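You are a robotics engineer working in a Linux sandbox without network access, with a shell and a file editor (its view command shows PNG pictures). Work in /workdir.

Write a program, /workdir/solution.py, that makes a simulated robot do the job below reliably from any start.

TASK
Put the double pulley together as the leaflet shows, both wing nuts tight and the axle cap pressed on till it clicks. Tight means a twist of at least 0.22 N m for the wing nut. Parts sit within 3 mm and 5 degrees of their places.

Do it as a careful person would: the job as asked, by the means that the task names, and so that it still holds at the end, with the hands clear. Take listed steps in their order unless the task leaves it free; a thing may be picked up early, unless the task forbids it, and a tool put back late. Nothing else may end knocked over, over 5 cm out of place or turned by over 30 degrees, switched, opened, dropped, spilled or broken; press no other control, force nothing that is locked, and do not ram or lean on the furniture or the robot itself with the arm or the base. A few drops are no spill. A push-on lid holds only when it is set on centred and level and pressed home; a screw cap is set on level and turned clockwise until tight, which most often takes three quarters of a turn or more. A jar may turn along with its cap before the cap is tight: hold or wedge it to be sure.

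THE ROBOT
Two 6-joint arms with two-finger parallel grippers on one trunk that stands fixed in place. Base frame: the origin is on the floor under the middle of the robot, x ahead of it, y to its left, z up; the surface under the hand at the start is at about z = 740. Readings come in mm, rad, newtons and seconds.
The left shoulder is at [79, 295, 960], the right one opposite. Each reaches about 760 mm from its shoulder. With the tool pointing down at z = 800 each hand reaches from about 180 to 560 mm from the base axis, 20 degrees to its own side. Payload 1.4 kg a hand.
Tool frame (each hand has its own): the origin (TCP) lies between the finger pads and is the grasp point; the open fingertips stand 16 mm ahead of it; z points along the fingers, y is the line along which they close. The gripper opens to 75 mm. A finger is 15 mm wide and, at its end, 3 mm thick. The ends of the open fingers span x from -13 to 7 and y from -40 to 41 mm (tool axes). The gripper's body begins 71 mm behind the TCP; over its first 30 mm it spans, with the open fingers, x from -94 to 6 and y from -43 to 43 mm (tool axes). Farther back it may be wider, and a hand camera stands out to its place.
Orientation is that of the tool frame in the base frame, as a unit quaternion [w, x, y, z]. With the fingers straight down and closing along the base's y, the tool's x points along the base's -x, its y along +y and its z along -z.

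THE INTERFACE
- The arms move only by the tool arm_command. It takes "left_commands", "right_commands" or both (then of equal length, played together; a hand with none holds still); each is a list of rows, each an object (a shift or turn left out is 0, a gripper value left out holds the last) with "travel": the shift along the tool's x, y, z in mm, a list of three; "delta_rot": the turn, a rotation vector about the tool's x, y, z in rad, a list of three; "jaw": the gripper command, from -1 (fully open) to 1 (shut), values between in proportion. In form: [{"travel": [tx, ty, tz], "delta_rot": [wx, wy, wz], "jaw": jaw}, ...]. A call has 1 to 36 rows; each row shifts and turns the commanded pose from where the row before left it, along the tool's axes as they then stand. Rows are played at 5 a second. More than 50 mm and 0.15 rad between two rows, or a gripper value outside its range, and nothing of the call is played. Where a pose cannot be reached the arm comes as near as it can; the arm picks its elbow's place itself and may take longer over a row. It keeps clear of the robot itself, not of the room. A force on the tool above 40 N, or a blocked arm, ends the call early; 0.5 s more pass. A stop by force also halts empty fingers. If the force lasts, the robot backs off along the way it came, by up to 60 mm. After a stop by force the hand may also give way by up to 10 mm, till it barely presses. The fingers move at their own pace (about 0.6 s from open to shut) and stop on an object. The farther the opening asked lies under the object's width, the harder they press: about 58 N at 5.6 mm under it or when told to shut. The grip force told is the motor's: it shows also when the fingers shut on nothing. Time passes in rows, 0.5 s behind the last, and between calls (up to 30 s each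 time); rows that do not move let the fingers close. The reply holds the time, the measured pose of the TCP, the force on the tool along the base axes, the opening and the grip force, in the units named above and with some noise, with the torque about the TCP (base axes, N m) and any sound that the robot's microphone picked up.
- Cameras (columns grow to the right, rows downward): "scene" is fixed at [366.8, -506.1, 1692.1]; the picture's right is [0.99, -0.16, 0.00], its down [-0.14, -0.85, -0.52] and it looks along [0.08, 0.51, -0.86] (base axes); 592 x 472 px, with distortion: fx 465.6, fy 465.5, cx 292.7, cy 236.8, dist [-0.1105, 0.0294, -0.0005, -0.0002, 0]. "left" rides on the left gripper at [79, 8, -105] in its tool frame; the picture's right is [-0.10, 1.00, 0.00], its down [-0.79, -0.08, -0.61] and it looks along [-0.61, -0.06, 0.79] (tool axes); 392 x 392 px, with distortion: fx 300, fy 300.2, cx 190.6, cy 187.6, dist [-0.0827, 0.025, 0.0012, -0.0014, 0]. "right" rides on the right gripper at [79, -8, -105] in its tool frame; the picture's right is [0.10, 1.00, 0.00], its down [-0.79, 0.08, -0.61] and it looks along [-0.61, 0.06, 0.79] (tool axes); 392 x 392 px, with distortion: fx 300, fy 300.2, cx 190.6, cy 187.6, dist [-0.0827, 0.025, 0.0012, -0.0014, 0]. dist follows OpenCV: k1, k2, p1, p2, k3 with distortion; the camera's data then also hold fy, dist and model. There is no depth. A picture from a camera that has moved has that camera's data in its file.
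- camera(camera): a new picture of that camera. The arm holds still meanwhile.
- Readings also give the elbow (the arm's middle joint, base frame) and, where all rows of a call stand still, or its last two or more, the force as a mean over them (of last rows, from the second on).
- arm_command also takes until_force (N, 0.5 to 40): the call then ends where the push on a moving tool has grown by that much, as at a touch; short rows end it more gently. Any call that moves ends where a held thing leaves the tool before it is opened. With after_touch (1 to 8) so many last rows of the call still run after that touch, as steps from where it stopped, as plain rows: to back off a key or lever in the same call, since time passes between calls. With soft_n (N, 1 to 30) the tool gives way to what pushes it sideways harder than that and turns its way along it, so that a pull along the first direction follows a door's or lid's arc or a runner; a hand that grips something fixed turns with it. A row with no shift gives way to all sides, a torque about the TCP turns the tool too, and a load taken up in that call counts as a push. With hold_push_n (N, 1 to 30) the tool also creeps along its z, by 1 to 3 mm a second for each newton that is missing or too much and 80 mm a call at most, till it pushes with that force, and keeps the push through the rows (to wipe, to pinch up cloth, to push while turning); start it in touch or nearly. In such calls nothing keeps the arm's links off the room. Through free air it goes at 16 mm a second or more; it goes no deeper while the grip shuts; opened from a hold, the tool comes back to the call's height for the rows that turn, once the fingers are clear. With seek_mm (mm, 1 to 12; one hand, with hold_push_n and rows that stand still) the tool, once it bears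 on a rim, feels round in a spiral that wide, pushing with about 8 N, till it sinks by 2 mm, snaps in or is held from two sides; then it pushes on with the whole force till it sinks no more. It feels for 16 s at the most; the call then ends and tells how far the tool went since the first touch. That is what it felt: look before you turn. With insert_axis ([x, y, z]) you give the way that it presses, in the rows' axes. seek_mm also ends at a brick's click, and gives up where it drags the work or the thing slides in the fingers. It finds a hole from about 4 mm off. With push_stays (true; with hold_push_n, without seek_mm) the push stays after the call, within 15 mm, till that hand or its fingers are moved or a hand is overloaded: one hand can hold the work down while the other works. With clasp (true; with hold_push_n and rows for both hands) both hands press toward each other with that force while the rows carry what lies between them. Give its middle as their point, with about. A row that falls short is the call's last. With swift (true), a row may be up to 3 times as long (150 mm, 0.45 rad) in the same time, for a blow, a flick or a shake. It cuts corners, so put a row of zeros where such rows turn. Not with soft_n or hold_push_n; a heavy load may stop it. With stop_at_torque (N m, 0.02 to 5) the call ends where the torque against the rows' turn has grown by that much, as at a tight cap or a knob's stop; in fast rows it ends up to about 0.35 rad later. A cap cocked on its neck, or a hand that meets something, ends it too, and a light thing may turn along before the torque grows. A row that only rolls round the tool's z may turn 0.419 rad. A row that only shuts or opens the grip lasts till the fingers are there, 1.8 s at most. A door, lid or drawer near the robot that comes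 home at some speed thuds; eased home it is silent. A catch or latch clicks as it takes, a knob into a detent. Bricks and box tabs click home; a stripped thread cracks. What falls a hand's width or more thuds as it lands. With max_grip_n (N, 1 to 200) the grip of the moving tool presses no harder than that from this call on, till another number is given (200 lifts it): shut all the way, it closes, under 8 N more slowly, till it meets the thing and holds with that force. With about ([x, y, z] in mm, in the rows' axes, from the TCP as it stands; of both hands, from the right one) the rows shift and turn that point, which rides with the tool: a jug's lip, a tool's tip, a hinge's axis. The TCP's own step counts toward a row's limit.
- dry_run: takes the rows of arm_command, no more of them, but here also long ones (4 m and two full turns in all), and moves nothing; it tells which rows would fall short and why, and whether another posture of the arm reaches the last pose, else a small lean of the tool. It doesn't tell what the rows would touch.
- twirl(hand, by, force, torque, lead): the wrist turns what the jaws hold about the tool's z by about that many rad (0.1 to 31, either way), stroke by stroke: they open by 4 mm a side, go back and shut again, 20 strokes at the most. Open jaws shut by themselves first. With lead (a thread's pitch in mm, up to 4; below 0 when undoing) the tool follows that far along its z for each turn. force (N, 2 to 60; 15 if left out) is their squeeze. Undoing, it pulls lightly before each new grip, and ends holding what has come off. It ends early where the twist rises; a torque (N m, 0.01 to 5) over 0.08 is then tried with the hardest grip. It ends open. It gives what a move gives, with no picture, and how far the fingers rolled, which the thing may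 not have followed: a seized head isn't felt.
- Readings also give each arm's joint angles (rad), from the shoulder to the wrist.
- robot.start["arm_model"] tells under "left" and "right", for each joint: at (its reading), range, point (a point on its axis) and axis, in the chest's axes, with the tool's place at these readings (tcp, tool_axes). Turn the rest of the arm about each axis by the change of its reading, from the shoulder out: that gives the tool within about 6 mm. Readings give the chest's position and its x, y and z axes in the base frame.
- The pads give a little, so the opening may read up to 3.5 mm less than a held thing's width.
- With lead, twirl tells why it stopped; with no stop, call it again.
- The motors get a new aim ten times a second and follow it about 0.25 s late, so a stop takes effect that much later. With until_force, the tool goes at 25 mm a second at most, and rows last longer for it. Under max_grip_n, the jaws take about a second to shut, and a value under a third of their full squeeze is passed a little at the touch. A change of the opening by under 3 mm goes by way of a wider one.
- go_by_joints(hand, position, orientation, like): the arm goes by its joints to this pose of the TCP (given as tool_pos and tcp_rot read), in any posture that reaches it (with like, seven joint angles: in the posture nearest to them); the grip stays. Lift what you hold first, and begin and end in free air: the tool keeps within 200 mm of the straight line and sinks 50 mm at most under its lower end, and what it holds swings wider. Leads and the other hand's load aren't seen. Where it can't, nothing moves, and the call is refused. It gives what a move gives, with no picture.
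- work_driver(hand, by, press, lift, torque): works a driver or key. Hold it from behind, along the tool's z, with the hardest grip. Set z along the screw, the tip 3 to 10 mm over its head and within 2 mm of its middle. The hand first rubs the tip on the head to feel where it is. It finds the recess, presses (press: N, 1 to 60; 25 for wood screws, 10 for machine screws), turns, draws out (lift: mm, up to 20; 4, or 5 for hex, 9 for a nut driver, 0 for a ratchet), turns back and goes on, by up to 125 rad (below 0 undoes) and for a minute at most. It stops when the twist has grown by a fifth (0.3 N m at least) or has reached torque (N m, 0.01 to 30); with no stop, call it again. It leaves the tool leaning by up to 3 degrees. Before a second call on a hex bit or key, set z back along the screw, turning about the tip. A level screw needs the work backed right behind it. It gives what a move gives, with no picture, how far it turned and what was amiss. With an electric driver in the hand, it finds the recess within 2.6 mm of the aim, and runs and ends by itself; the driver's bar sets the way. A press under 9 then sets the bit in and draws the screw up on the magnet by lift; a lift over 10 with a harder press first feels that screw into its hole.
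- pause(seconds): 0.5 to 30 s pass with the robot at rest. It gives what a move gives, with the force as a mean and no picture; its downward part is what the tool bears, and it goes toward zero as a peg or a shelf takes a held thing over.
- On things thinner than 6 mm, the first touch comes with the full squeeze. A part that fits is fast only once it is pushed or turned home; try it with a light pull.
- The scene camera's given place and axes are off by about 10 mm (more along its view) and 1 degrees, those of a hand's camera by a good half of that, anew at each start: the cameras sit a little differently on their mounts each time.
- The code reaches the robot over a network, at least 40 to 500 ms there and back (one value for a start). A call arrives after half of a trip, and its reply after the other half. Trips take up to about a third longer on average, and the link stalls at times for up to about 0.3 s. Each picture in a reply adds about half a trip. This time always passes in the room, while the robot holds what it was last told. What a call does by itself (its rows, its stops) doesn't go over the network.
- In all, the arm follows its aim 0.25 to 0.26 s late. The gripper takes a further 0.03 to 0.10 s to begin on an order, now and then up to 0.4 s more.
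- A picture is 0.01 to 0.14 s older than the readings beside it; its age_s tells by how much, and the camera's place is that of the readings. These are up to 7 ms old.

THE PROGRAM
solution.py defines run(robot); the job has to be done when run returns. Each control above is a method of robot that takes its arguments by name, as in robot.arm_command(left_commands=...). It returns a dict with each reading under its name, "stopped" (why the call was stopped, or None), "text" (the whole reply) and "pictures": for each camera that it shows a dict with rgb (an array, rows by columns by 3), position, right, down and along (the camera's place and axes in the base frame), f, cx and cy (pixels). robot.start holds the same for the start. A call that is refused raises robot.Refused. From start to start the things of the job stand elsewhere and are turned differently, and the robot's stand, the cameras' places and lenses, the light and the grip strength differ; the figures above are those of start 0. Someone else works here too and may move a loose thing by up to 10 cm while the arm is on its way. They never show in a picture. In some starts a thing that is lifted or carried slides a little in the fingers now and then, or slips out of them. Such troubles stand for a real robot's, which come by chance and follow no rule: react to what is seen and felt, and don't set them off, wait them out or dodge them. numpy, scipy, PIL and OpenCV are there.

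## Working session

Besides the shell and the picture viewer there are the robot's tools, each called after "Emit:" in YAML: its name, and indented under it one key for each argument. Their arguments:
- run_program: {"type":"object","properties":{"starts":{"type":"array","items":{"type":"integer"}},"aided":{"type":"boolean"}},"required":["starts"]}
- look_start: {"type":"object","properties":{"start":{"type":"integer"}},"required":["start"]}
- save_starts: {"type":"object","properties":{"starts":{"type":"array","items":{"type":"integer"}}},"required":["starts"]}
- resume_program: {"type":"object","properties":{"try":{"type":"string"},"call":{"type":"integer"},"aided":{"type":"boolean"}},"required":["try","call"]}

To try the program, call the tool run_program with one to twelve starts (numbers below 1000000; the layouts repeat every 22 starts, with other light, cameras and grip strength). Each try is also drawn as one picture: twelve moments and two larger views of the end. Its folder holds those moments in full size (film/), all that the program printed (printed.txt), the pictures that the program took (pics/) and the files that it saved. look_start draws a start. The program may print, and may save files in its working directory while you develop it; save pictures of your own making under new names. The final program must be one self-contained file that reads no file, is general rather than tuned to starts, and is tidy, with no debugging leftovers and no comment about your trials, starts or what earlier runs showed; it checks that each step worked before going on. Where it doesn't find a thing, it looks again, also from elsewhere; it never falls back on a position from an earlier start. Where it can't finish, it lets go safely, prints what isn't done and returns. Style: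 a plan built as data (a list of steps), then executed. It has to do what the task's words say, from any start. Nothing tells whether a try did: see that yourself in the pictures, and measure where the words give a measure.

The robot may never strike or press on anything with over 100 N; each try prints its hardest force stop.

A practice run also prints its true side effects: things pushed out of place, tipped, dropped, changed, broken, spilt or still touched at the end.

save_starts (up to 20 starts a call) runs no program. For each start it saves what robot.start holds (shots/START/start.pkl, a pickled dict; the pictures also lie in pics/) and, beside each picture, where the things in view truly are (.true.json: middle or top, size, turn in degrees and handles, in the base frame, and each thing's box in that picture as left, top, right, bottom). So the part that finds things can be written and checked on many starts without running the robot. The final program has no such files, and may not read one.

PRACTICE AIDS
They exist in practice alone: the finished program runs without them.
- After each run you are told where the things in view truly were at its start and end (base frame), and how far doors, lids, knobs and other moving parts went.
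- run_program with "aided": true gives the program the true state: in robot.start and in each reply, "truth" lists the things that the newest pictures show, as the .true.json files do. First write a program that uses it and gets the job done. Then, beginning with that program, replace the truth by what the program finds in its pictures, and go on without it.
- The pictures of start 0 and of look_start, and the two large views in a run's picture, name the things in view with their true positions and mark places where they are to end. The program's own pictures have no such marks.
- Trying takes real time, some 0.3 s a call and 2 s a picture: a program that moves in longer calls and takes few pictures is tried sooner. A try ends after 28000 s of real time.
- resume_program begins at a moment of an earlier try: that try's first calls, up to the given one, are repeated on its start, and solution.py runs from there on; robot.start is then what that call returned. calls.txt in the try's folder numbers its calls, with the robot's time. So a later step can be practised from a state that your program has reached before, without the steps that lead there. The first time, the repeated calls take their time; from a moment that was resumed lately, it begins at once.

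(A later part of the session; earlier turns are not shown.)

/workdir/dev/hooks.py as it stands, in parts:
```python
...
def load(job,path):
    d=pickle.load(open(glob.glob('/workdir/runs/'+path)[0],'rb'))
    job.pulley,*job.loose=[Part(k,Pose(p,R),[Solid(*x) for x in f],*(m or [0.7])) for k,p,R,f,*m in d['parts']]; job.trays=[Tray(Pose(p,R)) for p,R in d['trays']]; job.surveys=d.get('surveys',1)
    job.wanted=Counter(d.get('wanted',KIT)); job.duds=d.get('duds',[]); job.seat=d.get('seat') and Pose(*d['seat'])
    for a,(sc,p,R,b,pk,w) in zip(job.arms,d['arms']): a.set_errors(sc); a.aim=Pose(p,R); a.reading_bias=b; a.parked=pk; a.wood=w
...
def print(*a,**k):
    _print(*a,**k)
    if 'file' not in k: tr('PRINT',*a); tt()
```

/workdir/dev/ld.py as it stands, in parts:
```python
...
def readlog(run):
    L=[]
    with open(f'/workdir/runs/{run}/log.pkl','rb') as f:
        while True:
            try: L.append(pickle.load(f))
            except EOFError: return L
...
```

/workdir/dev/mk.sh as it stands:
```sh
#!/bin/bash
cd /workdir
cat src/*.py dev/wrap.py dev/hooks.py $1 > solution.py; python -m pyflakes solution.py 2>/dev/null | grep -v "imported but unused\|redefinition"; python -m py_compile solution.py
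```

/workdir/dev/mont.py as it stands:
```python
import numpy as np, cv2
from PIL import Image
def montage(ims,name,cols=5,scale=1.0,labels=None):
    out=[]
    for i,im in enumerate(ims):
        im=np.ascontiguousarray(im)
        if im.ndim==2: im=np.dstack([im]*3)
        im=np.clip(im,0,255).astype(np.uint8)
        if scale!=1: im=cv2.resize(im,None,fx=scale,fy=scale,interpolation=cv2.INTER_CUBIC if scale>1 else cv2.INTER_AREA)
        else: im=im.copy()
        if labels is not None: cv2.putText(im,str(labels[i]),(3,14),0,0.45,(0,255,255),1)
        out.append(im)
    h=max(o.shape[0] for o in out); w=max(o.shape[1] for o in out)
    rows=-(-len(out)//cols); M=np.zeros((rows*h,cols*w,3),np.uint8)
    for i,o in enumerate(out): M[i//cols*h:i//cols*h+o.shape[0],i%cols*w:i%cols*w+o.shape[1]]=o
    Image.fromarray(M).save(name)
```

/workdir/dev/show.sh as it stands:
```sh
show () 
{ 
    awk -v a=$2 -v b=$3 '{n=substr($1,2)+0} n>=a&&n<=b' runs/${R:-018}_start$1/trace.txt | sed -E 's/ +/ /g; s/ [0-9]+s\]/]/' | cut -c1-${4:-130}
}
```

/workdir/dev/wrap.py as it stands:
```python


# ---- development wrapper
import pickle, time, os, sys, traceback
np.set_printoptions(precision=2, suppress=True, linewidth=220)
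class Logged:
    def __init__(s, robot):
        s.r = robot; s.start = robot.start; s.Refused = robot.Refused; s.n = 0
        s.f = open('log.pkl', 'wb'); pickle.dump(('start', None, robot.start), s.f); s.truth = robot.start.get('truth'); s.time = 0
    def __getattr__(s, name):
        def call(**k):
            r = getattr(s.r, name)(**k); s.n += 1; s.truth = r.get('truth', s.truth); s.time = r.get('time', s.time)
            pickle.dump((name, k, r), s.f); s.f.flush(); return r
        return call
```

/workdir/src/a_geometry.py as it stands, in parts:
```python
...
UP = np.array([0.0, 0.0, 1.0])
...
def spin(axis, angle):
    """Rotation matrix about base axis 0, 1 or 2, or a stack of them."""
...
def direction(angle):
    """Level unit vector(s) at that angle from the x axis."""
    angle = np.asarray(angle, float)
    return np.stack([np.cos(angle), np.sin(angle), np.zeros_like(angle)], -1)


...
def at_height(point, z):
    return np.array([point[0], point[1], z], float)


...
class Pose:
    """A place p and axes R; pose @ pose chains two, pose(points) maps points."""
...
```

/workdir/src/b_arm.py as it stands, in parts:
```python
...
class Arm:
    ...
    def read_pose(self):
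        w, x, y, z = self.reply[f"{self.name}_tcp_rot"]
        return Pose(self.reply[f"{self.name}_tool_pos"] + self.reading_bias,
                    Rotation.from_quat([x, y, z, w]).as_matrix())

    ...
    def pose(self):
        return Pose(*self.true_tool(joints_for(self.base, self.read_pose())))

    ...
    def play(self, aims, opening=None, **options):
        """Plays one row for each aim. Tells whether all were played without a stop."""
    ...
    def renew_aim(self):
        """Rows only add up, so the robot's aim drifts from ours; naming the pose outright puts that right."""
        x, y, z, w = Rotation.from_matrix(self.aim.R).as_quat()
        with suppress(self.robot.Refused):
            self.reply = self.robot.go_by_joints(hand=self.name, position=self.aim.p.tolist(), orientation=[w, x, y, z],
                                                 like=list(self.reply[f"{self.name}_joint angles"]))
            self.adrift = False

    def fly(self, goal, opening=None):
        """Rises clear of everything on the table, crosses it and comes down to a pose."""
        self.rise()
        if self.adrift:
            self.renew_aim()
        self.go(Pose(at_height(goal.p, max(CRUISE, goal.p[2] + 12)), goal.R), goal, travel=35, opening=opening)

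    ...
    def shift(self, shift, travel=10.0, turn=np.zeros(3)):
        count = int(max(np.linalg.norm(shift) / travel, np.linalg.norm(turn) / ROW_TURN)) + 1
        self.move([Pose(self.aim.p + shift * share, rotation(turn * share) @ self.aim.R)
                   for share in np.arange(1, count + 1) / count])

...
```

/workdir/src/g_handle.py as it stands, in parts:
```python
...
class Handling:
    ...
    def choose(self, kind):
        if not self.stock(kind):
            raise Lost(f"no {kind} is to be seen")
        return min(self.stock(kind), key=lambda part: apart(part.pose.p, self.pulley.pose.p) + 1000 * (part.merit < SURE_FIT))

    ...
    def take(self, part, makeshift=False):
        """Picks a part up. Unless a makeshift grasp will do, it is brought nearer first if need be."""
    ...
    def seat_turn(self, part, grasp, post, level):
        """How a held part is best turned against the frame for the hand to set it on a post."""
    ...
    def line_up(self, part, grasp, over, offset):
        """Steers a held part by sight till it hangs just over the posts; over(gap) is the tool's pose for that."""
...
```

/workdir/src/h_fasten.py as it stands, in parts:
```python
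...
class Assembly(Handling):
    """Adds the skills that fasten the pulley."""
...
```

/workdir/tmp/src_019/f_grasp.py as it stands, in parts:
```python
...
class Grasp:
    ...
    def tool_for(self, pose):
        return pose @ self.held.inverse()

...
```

```bash
cd /workdir; cat > dev/x12.py <<'E'
def run(robot):
    global ROBOT
    ROBOT=robot=Logged(robot); job=Assembly(robot); load(job,'019_start34/ck_358.pkl')
    part=job.choose('eye plate'); grasp=job.take(part); arm=grasp.arm
    seat = Pose([0, 0, 18], spin(2, job.seat_turn(part, grasp, 0, 18))); top=52
    over=lambda gap: grasp.tool_for(job.pulley.pose @ Pose(at_height(seat.p, top + gap), seat.R))
    arm.fly(over(26))
    for i in range(12):
        offset=np.zeros(3) if i<3 else np.array([-0.3,-1,0]) if i<6 else 1.8*direction(2.4*i)
        job.line_up(part,grasp,over,offset)
        pre=arm.pose.p-over(0).p
        arm.shift(-(arm.pose.p[2] - over(-8).p[2]) * UP, travel=2.5)
        e=arm.pose.p-over(0).p; print('TRIAL',i,offset.round(1),'pre',pre.round(1),'post',e.round(1),'IN' if e[2]<-3 else 'out')
        if e[2]>-3:
            t=robot.time
            arm.play([arm.aim]*2,hold_push_n=4,seek_mm=5,insert_axis=(-UP@arm.pose.R).round(4).tolist())
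            e=arm.pose.p-over(0).p
            print('   seek',e.round(1),'%.0fs'%(robot.time-t),arm.force,[l[:200] for l in arm.reply['text'].split('\n') if 'touch' in l or 'stopped' in l])
            arm.aim=arm.read_pose()
        arm.shift((over(22).p[2]-arm.pose.p[2])*UP,travel=5)
        if arm.adrift: arm.renew_aim()
E
dev/mk.sh dev/x12.py
```

```text
(no output)
```

Emit:
resume_program:
  try: "019_start34"
  call: 358
  aided: true

```text
start 34: the program ran to its end; ended at 815 s after 142 calls; force stops 0; side effects: pulley middle is still touched; picture: runs/022_start34/film.png
truly, at the start (base frame, mm): pulley frame middle [410.0, 89.0, 766.0], turned 55.0 degrees; pulley wheel middle [574.0, 152.0, 746.0], turned 90.0 degrees; cheek plate middle [607.0, 364.0, 760.0], turned -114.0 degrees; eye plate middle [512.0, 408.0, 760.0], turned -114.0 degrees; brass spacer middle [732.0, -155.0, 747.0], turned -143.0 degrees; brass spacer middle [444.0, -350.0, 747.0], turned -27.0 degrees; pulley wheel middle [656.0, -43.0, 746.0], turned 81.0 degrees; brass spacer middle [652.0, 66.0, 747.0], turned -160.0 degrees; brass spacer middle [580.0, 98.0, 747.0], turned -78.0 degrees; wing nut middle [515.0, -303.0, 754.0], turned -180.0 degrees; wing nut middle [544.0, -168.0, 754.0], turned 174.0 degrees; axle cap middle [543.0, -357.0, 747.0], turned 68.0 degrees; wheel tray middle [568.0, -197.0, 747.0], turned -90.0 degrees; plate tray middle [560.0, 380.0, 749.0], turned -114.0 degrees
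truly, at the end (base frame, mm): pulley frame middle [303.0, 19.0, 766.0], turned 82.0 degrees; pulley wheel middle [303.0, 19.0, 750.0], turned 93.0 degrees; cheek plate middle [607.0, 364.0, 760.0], turned -114.0 degrees; eye plate middle [302.0, 13.0, 810.0], turned 82.0 degrees; brass spacer middle [732.0, -155.0, 747.0], turned -143.0 degrees; brass spacer middle [444.0, -350.0, 747.0], turned -27.0 degrees; pulley wheel middle [656.0, -43.0, 746.0], turned 81.0 degrees; brass spacer middle [296.0, -31.0, 751.0], turned -123.0 degrees; brass spacer middle [310.0, 69.0, 751.0], turned -45.0 degrees; axle cap middle [543.0, -357.0, 747.0], turned 68.0 degrees; wheel tray middle [568.0, -197.0, 747.0], turned -90.0 degrees; plate tray middle [560.0, 380.0, 749.0], turned -114.0 degrees
 the first touch: [-0.3, -0.5, -34.1]', 'stopped in row 2 (left hand): it sank and bears again, or is held from two sides; the commanded pose is now the measured one']
TRIAL 3 [-0.3 -1.   0. ] pre [-0.2 -1.4  1.9] post [ 0.  -2.2 -0.7] out
   seek [ -0.6   9.3 -34.8] 13s [ 0.2 -0.3 -0.5] ['the left tool went since the first touch: [-0.5, 10.0, -34.5]', 'stopped in row 2 (left hand): it sank and bears again, or is held from two sides; the commanded pose is now the measured one']
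TRIAL 4 [-0.3 -1.   0. ] pre [ 0.  -1.4  4.2] post [ 0.5 -2.  -1.3] out
   seek [  4.8   2.4 -29.9] 16s [ 1.1 -0.1  0.1] ['the left tool went since the first touch: [5.2, 4.0, -29.3]', 'stopped in row 2 (left hand): it sank and bears again, or is held from two sides; the commanded pose is now the measured one']
TRIAL 5 [-0.3 -1.   0. ] pre [-0.4 -0.8  1.8] post [ 0.6 -2.2 -1. ] out
   seek [  2.9   0.4 -30.8] 16s [-0.3 -0.1 -1.1] ['the left tool went since the first touch: [3.2, 2.4, -30.4]', 'stopped in row 2 (left hand): it sank and bears again, or is held from two sides; the commanded pose is now the measured one']
TRIAL 6 [-0.5  1.7  0. ] pre [-0.8  1.7  1.3] post [ 0.3  1.  -5.8] IN
TRIAL 7 [-0.8 -1.6  0. ] pre [-0.7 -1.5  0.4] post [-0.5 -1.7 -1.3] out
   seek [  1.    7.4 -36. ] 13s [-1.4  0.  -0.9] ['the left tool went since the first touch: [3.1, 8.9, -35.2]', 'stopped in row 2 (left hand): it sank and bears again, or is held from two sides; the commanded pose is now the measured one']
TRIAL 8 [1.7 0.6 0. ] pre [ 1.   1.1 -1.5] post [ 1.2  0.9 -2.4] out
   seek [  0.8   2.2 -20.1] 7s [-0.8  0.1 -1.4] ['the left tool went since the first touch: [-0.7, 0.3, -17.8]', 'stopped in row 2 (left hand): it sank and bears again, or is held from two sides; the commanded pose is now the measured one']
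TRIAL 9 [-1.7  0.7  0. ] pre [-1.4  0.9  2.7] post [-0.7  0.1 -1.4] out
   seek [  0.9   5.6 -17.7] 11s [ 0.2  0.3 -1.5] ['the left tool went since the first touch: [2.5, 5.8, -16.7]', 'stopped in row 2 (left hand): it sank and bears again, or is held from two sides; the commanded pose is now the measured one']
TRIAL 10 [ 0.8 -1.6  0. ] pre [ 0.8 -2.2  0.6] post [ 1.5 -3.2 -0.8] out
   seek [  1.    5.  -18.1] 10s [ 0.3 -1.1 -0.8] ['the left tool went since the first touch: [-0.1, 7.6, -17.8]', 'stopped in row 2 (left hand): it sank and bears again, or is held from two sides; the commanded pose is now the measured one']
TRIAL 11 [0.5 1.7 0. ] pre [-0.1  1.6  2.2] post [-0.1  1.5 -6.4] IN
```

```bash
cd /workdir; cat runs/022_start34/printed.txt; grep "PRINT TRIAL\|PRINT    seek\|TRUTH" runs/022_start34/trace.txt | grep TRUTH | cut -c1-70 | uniq -f2 | head -30
```

```text
TRIAL 0 [0. 0. 0.] pre [-0.5 -0.4  0.2] post [ 0.  -0.9 -0.9] out
   seek [  1.6   3.  -33.7] 12s [-0.4  0.5 -1.2] ['the left tool went since the first touch: [2.0, 3.2, -33.8]', 'stopped in row 2 (left hand): it sank and bears again, or is held from two sides; the commanded pose is now the measured one']
TRIAL 1 [0. 0. 0.] pre [-0.5  0.1  4.1] post [-0.2 -0.9 -0.9] out
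   seek [ -0.1   7.1 -33.8] 12s [-0.1 -0.6 -0.7] ['the left tool went since the first touch: [-0.1, 6.4, -33.9]', 'stopped in row 2 (left hand): it sank and bears again, or is held from two sides; the commanded pose is now the measured one']
TRIAL 2 [0. 0. 0.] pre [ 0.   0.5 -0.1] post [-0.5  0.3 -1.3] out
   seek [ -2.    0.3 -35.4] 8s [-0.1 -1.2 -1.7] ['the left tool went since the first touch: [-0.3, -0.5, -34.1]', 'stopped in row 2 (left hand): it sank and bears again, or is held from two sides; the commanded pose is now the measured one']
TRIAL 3 [-0.3 -1.   0. ] pre [-0.2 -1.4  1.9] post [ 0.  -2.2 -0.7] out
   seek [ -0.6   9.3 -34.8] 13s [ 0.2 -0.3 -0.5] ['the left tool went since the first touch: [-0.5, 10.0, -34.5]', 'stopped in row 2 (left hand): it sank and bears again, or is held from two sides; the commanded pose is now the measured one']
TRIAL 4 [-0.3 -1.   0. ] pre [ 0.  -1.4  4.2] post [ 0.5 -2.  -1.3] out
   seek [  4.8   2.4 -29.9] 16s [ 1.1 -0.1  0.1] ['the left tool went since the first touch: [5.2, 4.0, -29.3]', 'stopped in row 2 (left hand): it sank and bears again, or is held from two sides; the commanded pose is now the measured one']
TRIAL 5 [-0.3 -1.   0. ] pre [-0.4 -0.8  1.8] post [ 0.6 -2.2 -1. ] out
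   seek [  2.9   0.4 -30.8] 16s [-0.3 -0.1 -1.1] ['the left tool went since the first touch: [3.2, 2.4, -30.4]', 'stopped in row 2 (left hand): it sank and bears again, or is held from two sides; the commanded pose is now the measured one']
TRIAL 6 [-0.5  1.7  0. ] pre [-0.8  1.7  1.3] post [ 0.3  1.  -5.8] IN
TRIAL 7 [-0.8 -1.6  0. ] pre [-0.7 -1.5  0.4] post [-0.5 -1.7 -1.3] out
   seek [  1.    7.4 -36. ] 13s [-1.4  0.  -0.9] ['the left tool went since the first touch: [3.1, 8.9, -35.2]', 'stopped in row 2 (left hand): it sank and bears again, or is held from two sides; the commanded pose is now the measured one']
TRIAL 8 [1.7 0.6 0. ] pre [ 1.   1.1 -1.5] post [ 1.2  0.9 -2.4] out
   seek [  0.8   2.2 -20.1] 7s [-0.8  0.1 -1.4] ['the left tool went since the first touch: [-0.7, 0.3, -17.8]', 'stopped in row 2 (left hand): it sank and bears again, or is held from two sides; the commanded pose is now the measured one']
TRIAL 9 [-1.7  0.7  0. ] pre [-1.4  0.9  2.7] post [-0.7  0.1 -1.4] out
   seek [  0.9   5.6 -17.7] 11s [ 0.2  0.3 -1.5] ['the left tool went since the first touch: [2.5, 5.8, -16.7]', 'stopped in row 2 (left hand): it sank and bears again, or is held from two sides; the commanded pose is now the measured one']
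TRIAL 10 [ 0.8 -1.6  0. ] pre [ 0.8 -2.2  0.6] post [ 1.5 -3.2 -0.8] out
   seek [  1.    5.  -18.1] 10s [ 0.3 -1.1 -0.8] ['the left tool went since the first touch: [-0.1, 7.6, -17.8]', 'stopped in row 2 (left hand): it sank and bears again, or is held from two sides; the commanded pose is now the measured one']
TRIAL 11 [0.5 1.7 0. ] pre [-0.1  1.6  2.2] post [-0.1  1.5 -6.4] IN
[18 541s] TRUTH [('pulley fr', [293.0, -1.0], 90.0, [740.0, 792.0]), (
[19 554s] TRUTH [('pulley fr', [294.0, -1.0], 89.0, [740.0, 792.0]), (
[29 578s] TRUTH [('pulley fr', [294.0, 3.0], 89.0, [740.0, 792.0]), ('
[41 602s] TRUTH [('pulley fr', [293.0, 2.0], 89.0, [740.0, 792.0]), ('
[50 614s] TRUTH [('pulley fr', [293.0, 2.0], 88.0, [740.0, 792.0]), ('
[51 627s] TRUTH [('pulley fr', [292.0, 8.0], 87.0, [740.0, 792.0]), ('
[63 659s] TRUTH [('pulley fr', [296.0, 8.0], 86.0, [740.0, 792.0]), ('
[73 674s] TRUTH [('pulley fr', [296.0, 9.0], 86.0, [740.0, 792.0]), ('
[74 689s] TRUTH [('pulley fr', [299.0, 7.0], 86.0, [740.0, 792.0]), ('
[93 713s] TRUTH [('pulley fr', [299.0, 7.0], 85.0, [740.0, 792.0]), ('
[94 726s] TRUTH [('pulley fr', [301.0, 12.0], 84.0, [740.0, 792.0]), (
[106 742s] TRUTH [('pulley fr', [301.0, 12.0], 84.0, [740.0, 792.0]), 
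[120 775s] TRUTH [('pulley fr', [303.0, 16.0], 83.0, [740.0, 792.0]), 
[131 799s] TRUTH [('pulley fr', [303.0, 19.0], 82.0, [740.0, 792.0]), 
```

```bash
cd /workdir; export R=019; . dev/show.sh; grep -n "find_post\|slide_down" runs/019_start15/trace.txt | grep -v " [lr] " | cut -c1-80 | head -12;  show 15 222 250 135 | head -60
```

```text
81:[113 190s] find_post spacer right held [ 1.77  0.   15.91] lean 0 cost 0.19 5
106:[130 210s] slide_down spacer
131:[149 238s] find_post spacer right held [ 1.39  0.   15.81] lean 0 cost 0.53 
143:[157 251s] slide_down spacer
165:[173 275s] find_post wheel right held [ 0.69  0.   15.99] lean 0 cost 0.48 4
177:[181 286s] slide_down wheel
199:[197 314s] find_post eye plate left held [-0.5   0.   11.76] lean 12 cost 1.
212:[207 330s] slide_down eye plate
233:[222 358s] find_post spacer right held [ 0.42  0.   16.11] lean 0 cost 1.67 
248:[233 376s] slide_down spacer
353:[371 582s] find_post spacer right held [-0.23  0.   16.02] lean 0 cost 0.77 
371:[384 602s] slide_down spacer
[222] r pick_up 2 [ 558.54 -405.47 759.75] h88.3 lag [ 5.73 3.33 18.39] F [-0.9 1.1 -0.1] Mz 0.0 w 14.7 
[222] find_post spacer right held [ 0.42 0. 16.11] lean 0 cost 1.67 52.0
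[223] r rise 7 [ 558.44 -404.3 856.37] h88.0 lag [-0.05 1.17 6.35] F [ 0.6 0.1 -0.2] Mz -0.01 w 14.7 
[225] r fly 42 [284.35 49.39 847.14] h-4.5 lag [ 5.02 2.98 13.08] F [ 0.1 0. -0.8] Mz 0.03 w 14.7 
[225] line_up spacer right held [ 0.42 0. 16.11] lean 0 cost 1.67 [0. 0. 0.]
[226] r steer 4 [280.46 47.07 820.48] h-4.6 lag [ 6.08 3.71 13.52] F [0. 0.3 0.3] Mz -0.04 w 14.7 
[227] fit spacer [279.8 46.54 804.53] -92.8 d [-0.58 -0.31 0. ] 0.0 s=0.47 
[227] fit frame [275.72 -3.98 738.5 ] -92.1 d [-1. -0.43 -1.5 ] 0.4 s=0.55 
[228] r steer 2 [278.27 44.93 811.31] h-3.8 lag [ 5.82 2.28 12.26] F [-1.2 -0.9 0.1] Mz -0.02 w 14.7 
[229] r steer 2 [278.89 46.99 807.76] h-3.8 lag [ 6.11 3.01 10.93] F [-0.3 -0.5 0.1] Mz -0.01 w 14.7 
[230] fit spacer [277.63 46.99 791.67] -92.1 d [-0.15 0.06 0. ] 0.0 s=0.52 
[230] fit frame [275.72 -3.88 738.5 ] -92.1 d [-0.01 0.1 -1.5 ] 0.0 s=0.53 
[231] r steer 2 [278.06 45.83 805.37] h-3.8 lag [5.44 2.88 8.53] F [0.1 0.8 0.5] Mz -0.02 w 14.7 
[232] fit spacer [276.99 45.81 789.18] -92.1 d [0.31 0.08 0. ] 0.0 s=0.54 
[232] fit frame [275.83 -3.93 738.5 ] -92.2 d [ 0.11 -0.05 -1.5 ] -0.0 s=0.56 
[233] r find_post 4 [278.8 46.23 802.54] h-3.9 lag [ 6.18 3.34 12.45] F [ 0.2 0.6 -0.5] Mz -0.02 w 14.7 
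[233] slide_down spacer
[234] r steer 4 [278.62 46.06 794.5 ] h-3.8 lag [ 6.27 3.5 13.42] F [ 0.8 0.3 -0.3] Mz 0.01 w 14.7 
[235] r steer 4 [278.73 46.42 790.99] h-3.8 lag [ 6.48 3.96 18.91] F [-0.1 0. 3.7] Mz 0.02 w 14.7 
[236] r steer 4 [278.24 46.81 790.49] h-3.8 lag [ 6.19 4.78 27.41] F [-1.2 -1.3 7.7] Mz 0.01 w 14.7 
[237] r slide_down 3 [277.74 45.73 791.71] h-3.8 lag [5.69 3.68 9.65] F [ 1. -0.1 -0.9] Mz 0.01 w 14.7 
[238] r steer 4 [277.54 46.42 790.99] h-3.8 lag [ 5.83 3.11 17.91] F [0.8 0. 4.4] Mz 0.0 w 14.7 
[239] r slide_down 3 [277.54 46.04 792.2 ] h-3.8 lag [5.83 2.71 6.85] F [ 0.5 -0.7 -0.8] Mz 0.02 w 14.7 
[240] r steer 4 [277.92 46.31 791.29] h-3.9 lag [ 5.09 4.53 14.95] F [0.3 0.7 3.1] Mz -0.01 w 14.7 
[241] r slide_down 3 [277.82 46.14 793.9 ] h-3.9 lag [4.99 4.33 5.45] F [ 0.6 0. -0.4] Mz -0.01 w 14.7 
[242] r steer 4 [278.65 46.42 791.41] h-3.9 lag [ 4.2 3.6 11.92] F [-0.1 -0.1 0.3] Mz 0.01 w 14.5 
[243] r steer 4 [279.52 46.11 790.8 ] h-3.9 lag [ 4.31 2.54 20.28] F [ 1.2 -0.8 4.3] Mz -0.03 w 14.7 
[244] r slide_down 3 [278.83 45.15 793.33] h-3.9 lag [3.61 1.54 3.95] F [-0.6 -0.7 -0.4] Mz 0.01 w 14.7 
[245] r steer 4 [278.64 46.61 791.5 ] h-3.8 lag [ 5.2 2.45 11.11] F [0.6 0. 0.9] Mz 0.02 w 14.7 
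[246] r slide_down 3 [278.22 46.28 797.22] h-3.8 lag [4.8 2.05 5.65] F [-0.1 -0.4 0.2] Mz 0.0 w 14.5 
[247] r steer 4 [279.21 46.46 796.22] h-3.9 lag [ 4.22 3.35 13.64] F [-0.2 -0.2 0.5] Mz 0.02 w 14.5 
[248] r slide_down 3 [278.51 45.3 799.25] h-3.8 lag [3.52 2.15 4.65] F [ 0.3 0.4 -0.8] Mz -0.03 w 14.5 
[249] r steer 4 [278.42 46.69 798.02] h-4.0 lag [ 3.83 1.43 12.38] F [-0.4 0. 0. ] Mz 0.01 w 14.5 
[250] r slide_down 3 [278.8 46.44 801.83] h-4.1 lag [4.23 1.13 4.45] F [ 1. -0.1 -1. ] Mz 0.01 w 14.5 
```

```bash
cd /workdir; grep -B3 -A6 "went since" runs/010_start4/printed.txt | cut -c1-150 | grep "frame\|search\|TRIAL" | head -20; grep "frame \[" runs/010_start4/printed.txt | cut -c1-60 | awk 'NR%2==0' | head -20
```

```text
   frame [288.95   1.84 740.8 ] 88.16 d [ 0.4  -0.47 -0.1 ] 0.54
TRIAL 3 [0 0 0] held [ 1.67  0.25 16.  ]
   search [  4.16  -0.12 -13.31] F [-0.2  0.6  0.7] IN ['the right tool went since the first touch: [3.3, -1.2, -14.8]', 'stopped in row 2 (right hand
   frame [291.1    3.19 739.7 ] 91.86 d [ 2.16  1.35 -1.1 ] 0.52
TRIAL 4 [1.2 0.  0. ] held [ 1.72  0.15 16.  ]
   search [0.41 0.85 1.82] F [-0.1 -2.1  6.2] out own 148.9
   frame [290.56   2.41 740.6 ] 92.09 d [-0.54 -0.78  0.9 ] 0.54
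TRIAL 5 [-1.2  0.   0. ] held [ 1.62  0.2  16.01]
   frame [291.    1.7 740.3] 91.49 d [ 0.02  0.46 -0.5 ] 0.53
TRIAL 7 [ 0.  -1.2  0. ] held [ 1.72  0.3  16.  ]
   search [ -8.34  -0.54 -45.72] F [ 0.9 -0.1 -0.5] IN ['the right tool went since the first touch: [-7.2, 0.5, -47.7]', 'stopped in row 2 (right hand
   frame [288.77  -0.24 740.9 ] 87.54 d [-2.23 -1.94  0.6 ] 0.50
TRIAL 8 [2 0 0] held [ 1.67  0.25 16.  ]
   search [2.77 1.26 0.96] F [-1.4 -1.1  1.5] out own 221.0
   frame [287.73   1.27 740.1 ] 87.90 d [-1.04  1.51 -0.8 ] 0.53
TRIAL 9 [-2  0  0] held [ 1.62  0.2  16.  ]
   frame [288.06   0.58 740.7 ] 86.65 d [0.25 0.35 0.  ] 0.54
TRIAL 11 [ 0 -2  0] held [ 1.67  0.2  16.  ]
   search [-14.58  -4.81 -46.22] F [-0.5 -0.2 -0.4] IN ['the right tool went since the first touch: [-16.0, -4.2, -47.7]', 'stopped in row 2 (right ha
   frame [293.36   2.91 737.5 ] 83.31 d [ 5.3   2.33 -3.2 ] 0.33
   frame [288.93   0.62 740.1 ] 90.14 d [-0.6   0.55  0.1 ] 
   frame [288.71   2.32 741.  ] 90.25 d [-0.22  1.7   0.9 ] 
   frame [288.55   2.3  740.9 ] 88.27 d [-0.65  0.02  0.1 ] 
   frame [291.1    3.19 739.7 ] 91.86 d [ 2.16  1.35 -1.1 ] 
   frame [290.98   1.24 740.8 ] 91.55 d [ 0.41 -1.16  0.2 ] 
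   frame [288.77  -0.24 740.9 ] 87.54 d [-2.23 -1.94  0.6 ] 
   frame [287.81   0.23 740.7 ] 86.65 d [ 0.08 -1.04  0.6 ] 
   frame [293.36   2.91 737.5 ] 83.31 d [ 5.3   2.33 -3.2 ] 
   frame [294.02   2.49 741.9 ] 84.01 d [ 1.58 -1.83  3.2 ] 
```

```bash
cd /workdir; export R=019; . dev/show.sh; show 15 262 266 260 | tail -5; show 18 305 322 135 | head -30;  show 18 338 341 400 | tail -3; ls runs/019_start15/ov | grep "^023" ; cat dev/m.py
```

```text
[265] r slide_down 3 [277.64 45.63 799.04] h-3.9 lag [3.8 1.61 4.95] F [0.6 0.3 0.2] Mz -0.02 w 14.5 
[265] PRINT Trying to put an upper spacer on the first post: the spacer does not go down its post.
[265] TRUTH [('pulley fr', [277.0, -5.0], -91.0, [740.0, 792.0]), ('pulley wh', [277.0, -4.0], -173.0, [744.0, 757.0]), ('eye plate', [278.0, 3.0], -92.0, [758.0, 762.0]), ('brass spa', [276.0, -54.0], -64.0, [744.0, 758.0]), ('brass spa', [278.0, 45.0], 139.0
[265] free_hands
[266] r relax 2 [280.13 46.47 804.88] h-4.0 lag [2.5 0.8 5.8] F [-1.4 0.4 0.1] Mz 0.05 w 14.5 
[305] fit spacer [291.57 48.98 792.93] -9.0 d [0.05 0.4 0. ] 0.0 s=0.48 
[305] fit frame [293.34 -2.72 738.8 ] -89.2 d [ 1.29 -0.99 -1.2 ] -0.2 s=0.57 
[306] r steer 2 [291.05 47.26 808.58] h-0.0 lag [-2.43 2.94 1.38] F [-0.7 1. -0.3] Mz -0.01 w 14.6 
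[307] fit spacer [292.42 46.87 792.71] -9.0 d [-0.25 -0.05 0. ] 0.0 s=0.48 
[307] fit frame [293.46 -3.09 739.5 ] -89.1 d [ 0.12 -0.37 -0.5 ] 0.0 s=0.58 
[308] r find_post 5 [290.93 46.83 801.44] h-0.0 lag [-2.57 2.63 3.29] F [-0.9 -0.3 -0.3] Mz -0.03 w 14.6 
[308] slide_down spacer
[309] r steer 4 [291.04 47.13 793.91] h-0.3 lag [-3.08 2.81 4.77] F [-0.3 0.2 1.7] Mz -0.01 w 14.6 
[310] r steer 4 [291.14 47.22 793.51] h-0.3 lag [-3.47 2.97 13.35] F [-0.8 0.7 5.3] Mz 0.0 w 14.6 
[311] r slide_down 3 [291.14 46.83 794.21] h-0.2 lag [-3.47 2.57 -0.01] F [-1.7 -0.2 0.8] Mz 0.0 w 14.6 
[312] r steer 4 [290.64 47.72 793.8 ] h-0.4 lag [-3.25 2.22 8.55] F [ 0.5 -0.6 3.8] Mz -0.01 w 14.6 
[313] r slide_down 3 [289.94 47.13 794.21] h-0.4 lag [-3.95 1.62 -3.61] F [-0.3 -0.3 -1. ] Mz 0.01 w 14.6 
[314] r steer 4 [291.12 47.21 794.01] h-0.4 lag [-4.49 3.29 5.2 ] F [-0.8 0.3 4. ] Mz -0.03 w 14.6 
[315] r slide_down 3 [289.54 47.36 796.71] h-0.3 lag [-6.09 3.39 -4.91] F [ 0.5 0.3 -0.7] Mz 0.05 w 14.6 
[316] r steer 4 [291.93 46.94 795.52] h-0.3 lag [-6.59 2.1 2.85] F [-1.1 -1.1 -0.5] Mz 0.02 w 14.6 
[317] r slide_down 3 [292.13 47.25 801.53] h-0.3 lag [-6.39 2.3 -2.91] F [-0.1 0.1 -1. ] Mz -0.01 w 14.6 
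[318] r steer 4 [291.73 47.24 796.12] h-0.3 lag [-4.72 2.85 0.68] F [ 0.2 -0.1 0.9] Mz -0.01 w 14.6 
[319] r steer 4 [291.13 47.78 793.6 ] h-0.1 lag [-3.64 3.91 7.17] F [0.5 0.8 5.3] Mz -0.04 w 14.6 
[320] r steer 4 [291.04 47.88 793.3 ] h-0.0 lag [-2.66 5.02 15.86] F [ 0.6 -0.1 7.1] Mz 0.03 w 14.6 
[321] r slide_down 4 [290.93 46.51 794.93] h-0.1 lag [-2.76 3.62 -5.31] F [-0.2 -0.2 -0.9] Mz -0.02 w 14.6 
[322] r steer 4 [292.32 46.81 794.62] h-0.1 lag [-3.23 4.21 3.38] F [-0.7 0.3 -0.3] Mz -0.01 w 14.6 
[340] TRUTH [('pulley fr', [292.0, -3.0], 90.0, [740.0, 792.0]), ('pulley wh', [292.0, -3.0], -106.0, [744.0, 757.0]), ('eye plate', [292.0, 4.0], -90.0, [758.0, 762.0]), ('brass spa', [292.0, 47.0], -37.0, [744.0, 758.0]), ('brass spa', [292.0, 46.0], -81.0, [778.0, 792.0]), ('brass spa', [293.0, -53.0], 25.0, [744.0, 758.0])]
[340] free_hands
[341] r relax 2 [291.04 48.85 796.08] h-0.5 lag [0.1 2.2 0.9] F [-0.9 -0.9 0.4] Mz -0.02 w 14.6 
0230_frame.jpg
0230_spacer.jpg
0232_frame.jpg
0232_spacer.jpg
import sys,glob,cv2,numpy as np
sys.path.insert(0,'/workdir/dev'); from mont import montage
# usage: m.py cols scale crop(x0,y0,x1,y1 fractions or -) files...
cols,scale,crop=int(sys.argv[1]),float(sys.argv[2]),sys.argv[3]; fs=sys.argv[4:]; ims=[]
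for f in fs:
    im=cv2.imread(f)[:,:,::-1]
    if crop!='-':
        a=np.array(list(map(float,crop.split(','))))*np.array(im.shape[1::-1]*2); a=a.astype(int); im=im[a[1]:a[3],a[0]:a[2]]
    ims.append(im)
montage(ims,'/workdir/tmp/a.png',cols,scale,[f.split('/')[-1][:18] for f in fs])
```

```bash
cd /workdir; export R=019; . dev/show.sh; grep "SURVEY" runs/019_start0/trace.txt | head -1 | cut -c1-700; show 0 100 113 150 | grep -v TRUTH | head -30; echo; show 0 266 277 150 | grep -v TRUTH; grep "PRINT" runs/019_start0/trace.txt | cut -c1-150
```

```text
[90 120s] SURVEY frame [411  30 740] -178 m0.51; eye plate [450 448 758] -102 m0.92; cheek plate [553 433 758] -102 m0.92; wheel [435 -60 744] 0 m0.96; wing nut [ 419 -131  744] 24 m0.64; wheel [523 -78 744] 0 m0.82; spacer [536  75 740] 0 m0.86; wing nut [521   8 740] 156 m0.67; spacer [ 402 -256  744] 0 m0.78; spacer [ 728 -213  740] 0 m0.86; spacer [ 428 -332  740] 0 m0.71; cap [588 411 744] 0 m0.14; cap [585 236 740] 0 m0.57;
[100] l fly 19 [289.06 2.22 801.66] h-129.9 lag [-1.48 1.47 -1.65] F [-0.3 -0.6 -1. ] Mz 0.01 w 7.3 
[101] l steer 3 [289.24 -0.06 785.7 ] h-130.2 lag [-2.79 0.62 -1.16] F [-0.1 -0.3 -2.5] Mz 0.03 w 7.3 
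[102] l touch_down 3 [289.15 0.01 781.38] h-130.2 lag [-2.89 0.62 -1.46] F [ 0.6 0. -1.6] Mz 0.05 w 7.3 
[103] l touch_down 3 [289.46 0.15 779.07] h-130.2 lag [-2.59 0.72 0.24] F [ 0.3 -0.4 1.3] Mz 0.01 w 7.3 
[104] l touch_down 3 [289.27 0.06 778.87] h-130.2 lag [-2.79 0.62 4.04] F [ 0.2 -0.7 0.5] Mz 0.03 w 7.3 
[105] l put_down 2 [289.46 0.05 779.06] h-130.2 lag [-2.59 0.62 0.24] F [-0.1 -0.3 -0.5] Mz 0.02 w 7.3 
[106] l let_go 2 [289.56 0.04 779.17] h-130.4 lag [-2.49 0.62 0.34] F [ 0.1 -0.7 -0.2] Mz 0.03 w 20.4 
[107] l let_go 4 [289.58 -1.18 806.62] h-130.4 lag [-2.39 -0.18 -4.26] F [-0.3 0.6 -0.9] Mz 0.02 w 20.4 
[108] fit frame [288.61 -0.3 740.2 ] 90.6 d [-0.11 0.63 0.2 ] 0.4 s=0.54 
[108] CHECKPOINT stand the frame between the arms True real 533
[108] STEP put a lower spacer on the first post
[108] pick_up spacer left held [ 0. 0. 16.] lean 0 cost 0.68
[109] l rise 4 [289.7 -2.81 846.39] h-130.5 lag [-0.08 -1.63 -3.6 ] F [ 0.4 0.1 -1. ] Mz -0.01 w 20.4 
[111] l fly 37 [533.29 75.02 781.26] h64.3 lag [-2.95 0.09 -6.92] F [ 0.8 -1. -0.4] Mz 0.0 w 34.2 
[112] fit spacer [538.59 68.13 740. ] 0.0 d [ 2.42 -6.76 0. ] 0.0 s=0.13 
[112] fit spacer [555.16 88.32 740. ] 0.0 d [2.12 0.04 0. ] 0.0 s=0.14 WIDE
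[112] PRINT Trying to put a lower spacer on the first post: the spacer is not where it was.
[112] free_hands
[113] l relax 2 [534.62 73.67 783.08] h64.3 lag [ 1.4 -1.4 1.9] F [-0.5 0.4 0.5] Mz 0.04 w 34.2 

[266] l fly 35 [252.46 489.54 921.56] h44.7 lag [ 1.59 -1.44 1.51] F [ 0.3 -0.3 0.5] Mz -0.02 w 74.8 
[268] r fly 38 [578.07 1.71 788.79] h60.4 lag [ 0.23 -0.87 0.27] F [-1.1 -1.4 0.5] Mz 0.04 w 34.6 
[269] fit spacer [583.03 11.23 740. ] 0.0 d [2.33 3.51 0. ] 0.0 s=0.37 
[269] fit spacer [585.64 14.74 740. ] 0.0 d [0.07 0.13 0. ] 0.0 s=0.54 WIDE
[270] r steer 3 [584.15 8.95 774.46] h60.8 lag [ 1.72 -1.49 2.09] F [2.2 0.5 0.2] Mz 0.01 w 34.6 
[271] r steer 3 [585.79 10.21 771.42] h60.7 lag [ 4.96 -0.81 10.63] F [2.6 0.7 2. ] Mz -0.01 w 34.6 
[272] r touch_down 3 [589.84 12.32 770.72] h60.8 lag [ 9.16 1.39 13.63] F [-0.9 -0.2 4.7] Mz -0.02 w 34.6 
[273] r touch_down 3 [590.58 12.9 770.69] h60.7 lag [ 9.96 1.99 17.43] F [-2.8 -1.9 3.3] Mz -0.06 w 34.6 
[273] pick_up spacer right held [ 2.62 0. 19.61] lean 43 cost 3.66
[274] r rise 7 [582.99 7.8 850.45] h60.6 lag [1.07 0.02 0.36] F [-3.6 -1.9 0.2] Mz -0.03 w 34.6 
[275] r fly 5 [592.76 9.65 814.24] h60.9 lag [13.63 5.21 24.73] F [-3.9 -1.7 1.1] Mz 0.0 w 34.6 
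[276] fit spacer [582.72 14.53 740. ] 0.0 d [-2.92 -0.21 0. ] 0.0 s=0.19 
[276] fit spacer [601.35 17.82 740. ] 0.0 d [-0.78 -1.4 0. ] 0.0 s=0.24 WIDE
[276] PRINT Trying to put a lower spacer on the second post: the spacer is not where it was.
[276] free_hands
[277] r relax 4 [592.72 9.3 809.52] h61.0 lag [ 0. -0.3 -4.1] F [ 3.6 1.8 -1.1] Mz -0.03 w 34.6 
[112 193s] PRINT Trying to put a lower spacer on the first post: the spacer is not where it was.
[276 455s] PRINT Trying to put a lower spacer on the second post: the spacer is not where it was.
[377 611s] PRINT Trying to put a lower spacer on the second post: the fingers did not close on the spacer.
[638 1008s] PRINT Trying to put an upper spacer on the second post: the fingers did not close on the spacer.
[731 1134s] PRINT Trying to put an upper spacer on the second post: the spacer is out of reach.
[823 1266s] PRINT Trying to put an upper spacer on the second post: the spacer is out of reach.
[915 1396s] PRINT Trying to put an upper spacer on the second post: the spacer is out of reach.
[1007 1526s] PRINT Trying to put an upper spacer on the second post: the spacer is out of reach.
[1010 1542s] PRINT Not done: put an upper spacer on the second post; put the upper wheel on the axle; lay the cheek plate on; start a wing nut on the 
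```

```bash
cd /workdir; export R=019; . dev/show.sh; grep "SURVEY" runs/019_start0/trace.txt | sed -n '2,5p' | grep -o "^.[0-9]* \|spacer [^;]*;" | tr '\n' ' '; echo; show 0 367 377 150 | grep -v TRUTH; show 0 626 638 150 | grep -v TRUTH; python - <<'E'
exec(open('/workdir/dev/ld.py').read())
L=readlog('019_start0')
for n in (1,112,200,269,276,370,377,630,638,700):
    for k in range(n,0,-1):
        t=L[k][2].get('truth')
        if t and L[k][0]=='camera': print(n,k,[(x['centre'],x.get('tilt')) for x in t if 'spacer' in x['name']]); break
E
python dev/m.py 3 0.6 - runs/019_start0/ov/0269_spacer.jpg runs/019_start0/ov/0276_spacer.jpg runs/019_start0/ov/063?_spacer.jpg
```

```text
[204  spacer [581   8 740] 0 m0.82; spacer [ 401 -256  744] 0 m0.78; spacer [ 728 -214  740] 0 m0.83; spacer [ 427 -332  740] 0 m0.75; [370  spacer [ 427 -332  740] 0 m0.74; spacer [ 729 -213  740] 0 m0.75; spacer [580   9 740] 0 m0.65; [469  spacer [591   0 740] 0 m0.69; spacer [ 728 -214  740] 0 m0.83; spacer [ 428 -332  740] 0 m0.78; [731  spacer [ 735 -214  740] 0 m0.83; 
[367] r survey 9 [ 381.9 -328.87 897.62] h-90.3 lag [ 3.08 -1.05 -2.36] F [-2.5 0.2 -0.4] Mz 0.0 w 74.8 
[369] r survey 7 [ 324.96 -484.73 899.88] h-120.1 lag [ 2.75 -1.3 -0.16] F [-0.6 0.4 -0.5] Mz 0.03 w 74.8 
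[370] SURVEY frame [287 1 739] 90 m0.52; eye plate [450 449 758] -102 m0.79; cheek plate [554 433 758] 78 m0.97; wing nut [ 402 -129 744] 12 m0.65; wh
[370] CHECKPOINT survey
[370] pick_up spacer left held [ 3.53 -0. 19.66] lean 51 cost 6.57
[371] r fly 18 [ 252.64 -491.1 921.14] h-45.2 lag [ 1.71 -0.24 1.28] F [-0.6 -0.6 0.2] Mz 0.01 w 74.8 
[372] l fly 36 [573.75 17.79 790.14] h-49.0 lag [ 2.12 -0.86 3.11] F [ 0.2 0.6 -0.1] Mz 0.03 w 33.6 
[373] fit spacer [577.02 8.67 740. ] 0.0 d [-3.09 -0.1 0. ] 0.0 s=0.50 
[374] l steer 3 [569.07 18.96 770.7 ] h-49.2 lag [ 2.66 -0.45 2.74] F [-0.5 0.7 1.1] Mz 0.0 w 33.6 
[375] l steer 2 [568.21 19.33 760.31] h-49.5 lag [2.41 0.33 1.84] F [-1.9 1.6 0.8] Mz 0.0 w 33.6 
[376] l touch_down 3 [568.35 18.35 760.41] h-49.3 lag [ 2.51 -0.67 6.04] F [-0.4 0.4 0.6] Mz 0.01 w 33.6 
[377] l pick_up 2 [569.14 18.33 759.84] h-49.5 lag [ 3.31 -0.67 5.44] F [-0.6 0. 0.2] Mz 0.01 w 0.0 
[377] PRINT Trying to put a lower spacer on the second post: the fingers did not close on the spacer.
[377] free_hands
[626] r steer 4 [287.03 -51.33 793.88] h-5.9 lag [3.92 1.96 1.24] F [-0.2 -0.9 0.3] Mz -0.05 w 14.7 
[627] r steer 4 [287.18 -51.49 786.48] h-5.9 lag [4.22 1.77 2.92] F [-1.2 -0.8 -0.2] Mz -0.03 w 14.7 
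[628] r steer 3 [286.51 -50.89 778.76] h-5.3 lag [3.85 2.16 2.09] F [ 1.8 -0.4 2.3] Mz -0.02 w 14.7 
[629] r let_go 2 [286.72 -50.49 778.76] h-5.4 lag [4.05 2.56 1.99] F [-0.5 -0.1 1.4] Mz -0.01 w 27.7 
[630] r let_go 4 [284.34 -53.1 804.89] h-5.3 lag [ 1.85 -0.14 -3.71] F [ 0.2 -0.4 -0.6] Mz -0.02 w 27.7 
[631] fit frame [286.1 -1.24 739.8 ] 88.9 d [-0.22 -0.25 -0.2 ] -0.1 s=0.58 
[631] sits s=0.66
[631] CHECKPOINT put an upper spacer on the first post True real 1518
[631] STEP put an upper spacer on the second post
[631] pick_up spacer right held [ 3.53 0. 19.66] lean 51 cost 4.20
[632] r rise 4 [286.07 -53.96 847.87] h-5.4 lag [ 1.71 -0.85 -1.99] F [ 1.2 0.9 -0.4] Mz -0.03 w 27.7 
[633] r fly 26 [ 726.75 -207.13 815.33] h-2.3 lag [13.24 6.13 27.34] F [0. 0.8 0.7] Mz 0.04 w 33.6 
[634] fit spacer [ 728.11 -215.97 740. ] 0.0 d [ 0.47 -2.12 0. ] 0.0 s=0.27 
[634] fit spacer [ 718.41 -216.14 740. ] 0.0 d [2.87 1.74 0. ] 0.0 s=0.35 WIDE
[635] r steer 6 [ 696.82 -216.93 755.39] h-2.7 lag [ 3.84 4.63 12.06] F [-7. -0.6 2.8] Mz 0.05 w 33.6 
[636] r steer 3 [ 706.27 -216.56 754.89] h-2.8 lag [4.62 3.63 5.94] F [-2.6 0.6 0.8] Mz -0.02 w 33.6 
[637] r touch_down 3 [ 708.17 -215.46 755.78] h-2.7 lag [ 6.62 4.73 10.74] F [-0.2 0.5 -0.7] Mz 0.03 w 33.6 
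[638] r pick_up 2 [ 709.53 -216.38 754.81] h-2.8 lag [8.02 3.83 9.74] F [-2.6 0.4 4.4] Mz 0.0 w 0.0 
[638] PRINT Trying to put an upper spacer on the second post: the fingers did not close on the spacer.
[638] free_hands
112 112 [([403.0, -255.0, 751.0], 0), ([581.0, 8.0, 747.0], 0), ([727.0, -213.0, 747.0], 0), ([429.0, -331.0, 747.0], 0)]
200 200 [([403.0, -255.0, 751.0], 0), ([581.0, 8.0, 747.0], 0), ([727.0, -213.0, 747.0], 0), ([429.0, -331.0, 747.0], 0)]
269 269 [([288.0, -48.0, 751.0], 0), ([581.0, 10.0, 747.0], 0), ([727.0, -213.0, 747.0], 0), ([429.0, -331.0, 747.0], 0)]
276 276 [([288.0, -48.0, 751.0], 0), ([581.0, 10.0, 747.0], 0), ([727.0, -213.0, 747.0], 0), ([429.0, -331.0, 747.0], 0)]
370 370 [([288.0, -48.0, 751.0], 0), ([581.0, 10.0, 747.0], 0), ([727.0, -213.0, 747.0], 0), ([429.0, -331.0, 747.0], 0)]
377 373 [([288.0, -48.0, 751.0], 0), ([581.0, 10.0, 747.0], 0), ([727.0, -213.0, 747.0], 0), ([429.0, -331.0, 747.0], 0)]
630 624 [([287.0, -50.0, 751.0], 0), ([289.0, 50.0, 751.0], 0), ([727.0, -213.0, 747.0], 0), ([287.0, -50.0, 798.0], 0)]
638 634 [([286.0, -50.0, 751.0], 0), ([289.0, 49.0, 751.0], 0), ([727.0, -213.0, 747.0], 0), ([287.0, -50.0, 769.0], 0)]
700 699 [([286.0, -50.0, 751.0], 0), ([289.0, 49.0, 751.0], 0), ([734.0, -215.0, 747.0], 0), ([287.0, -50.0, 769.0], 0)]
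```

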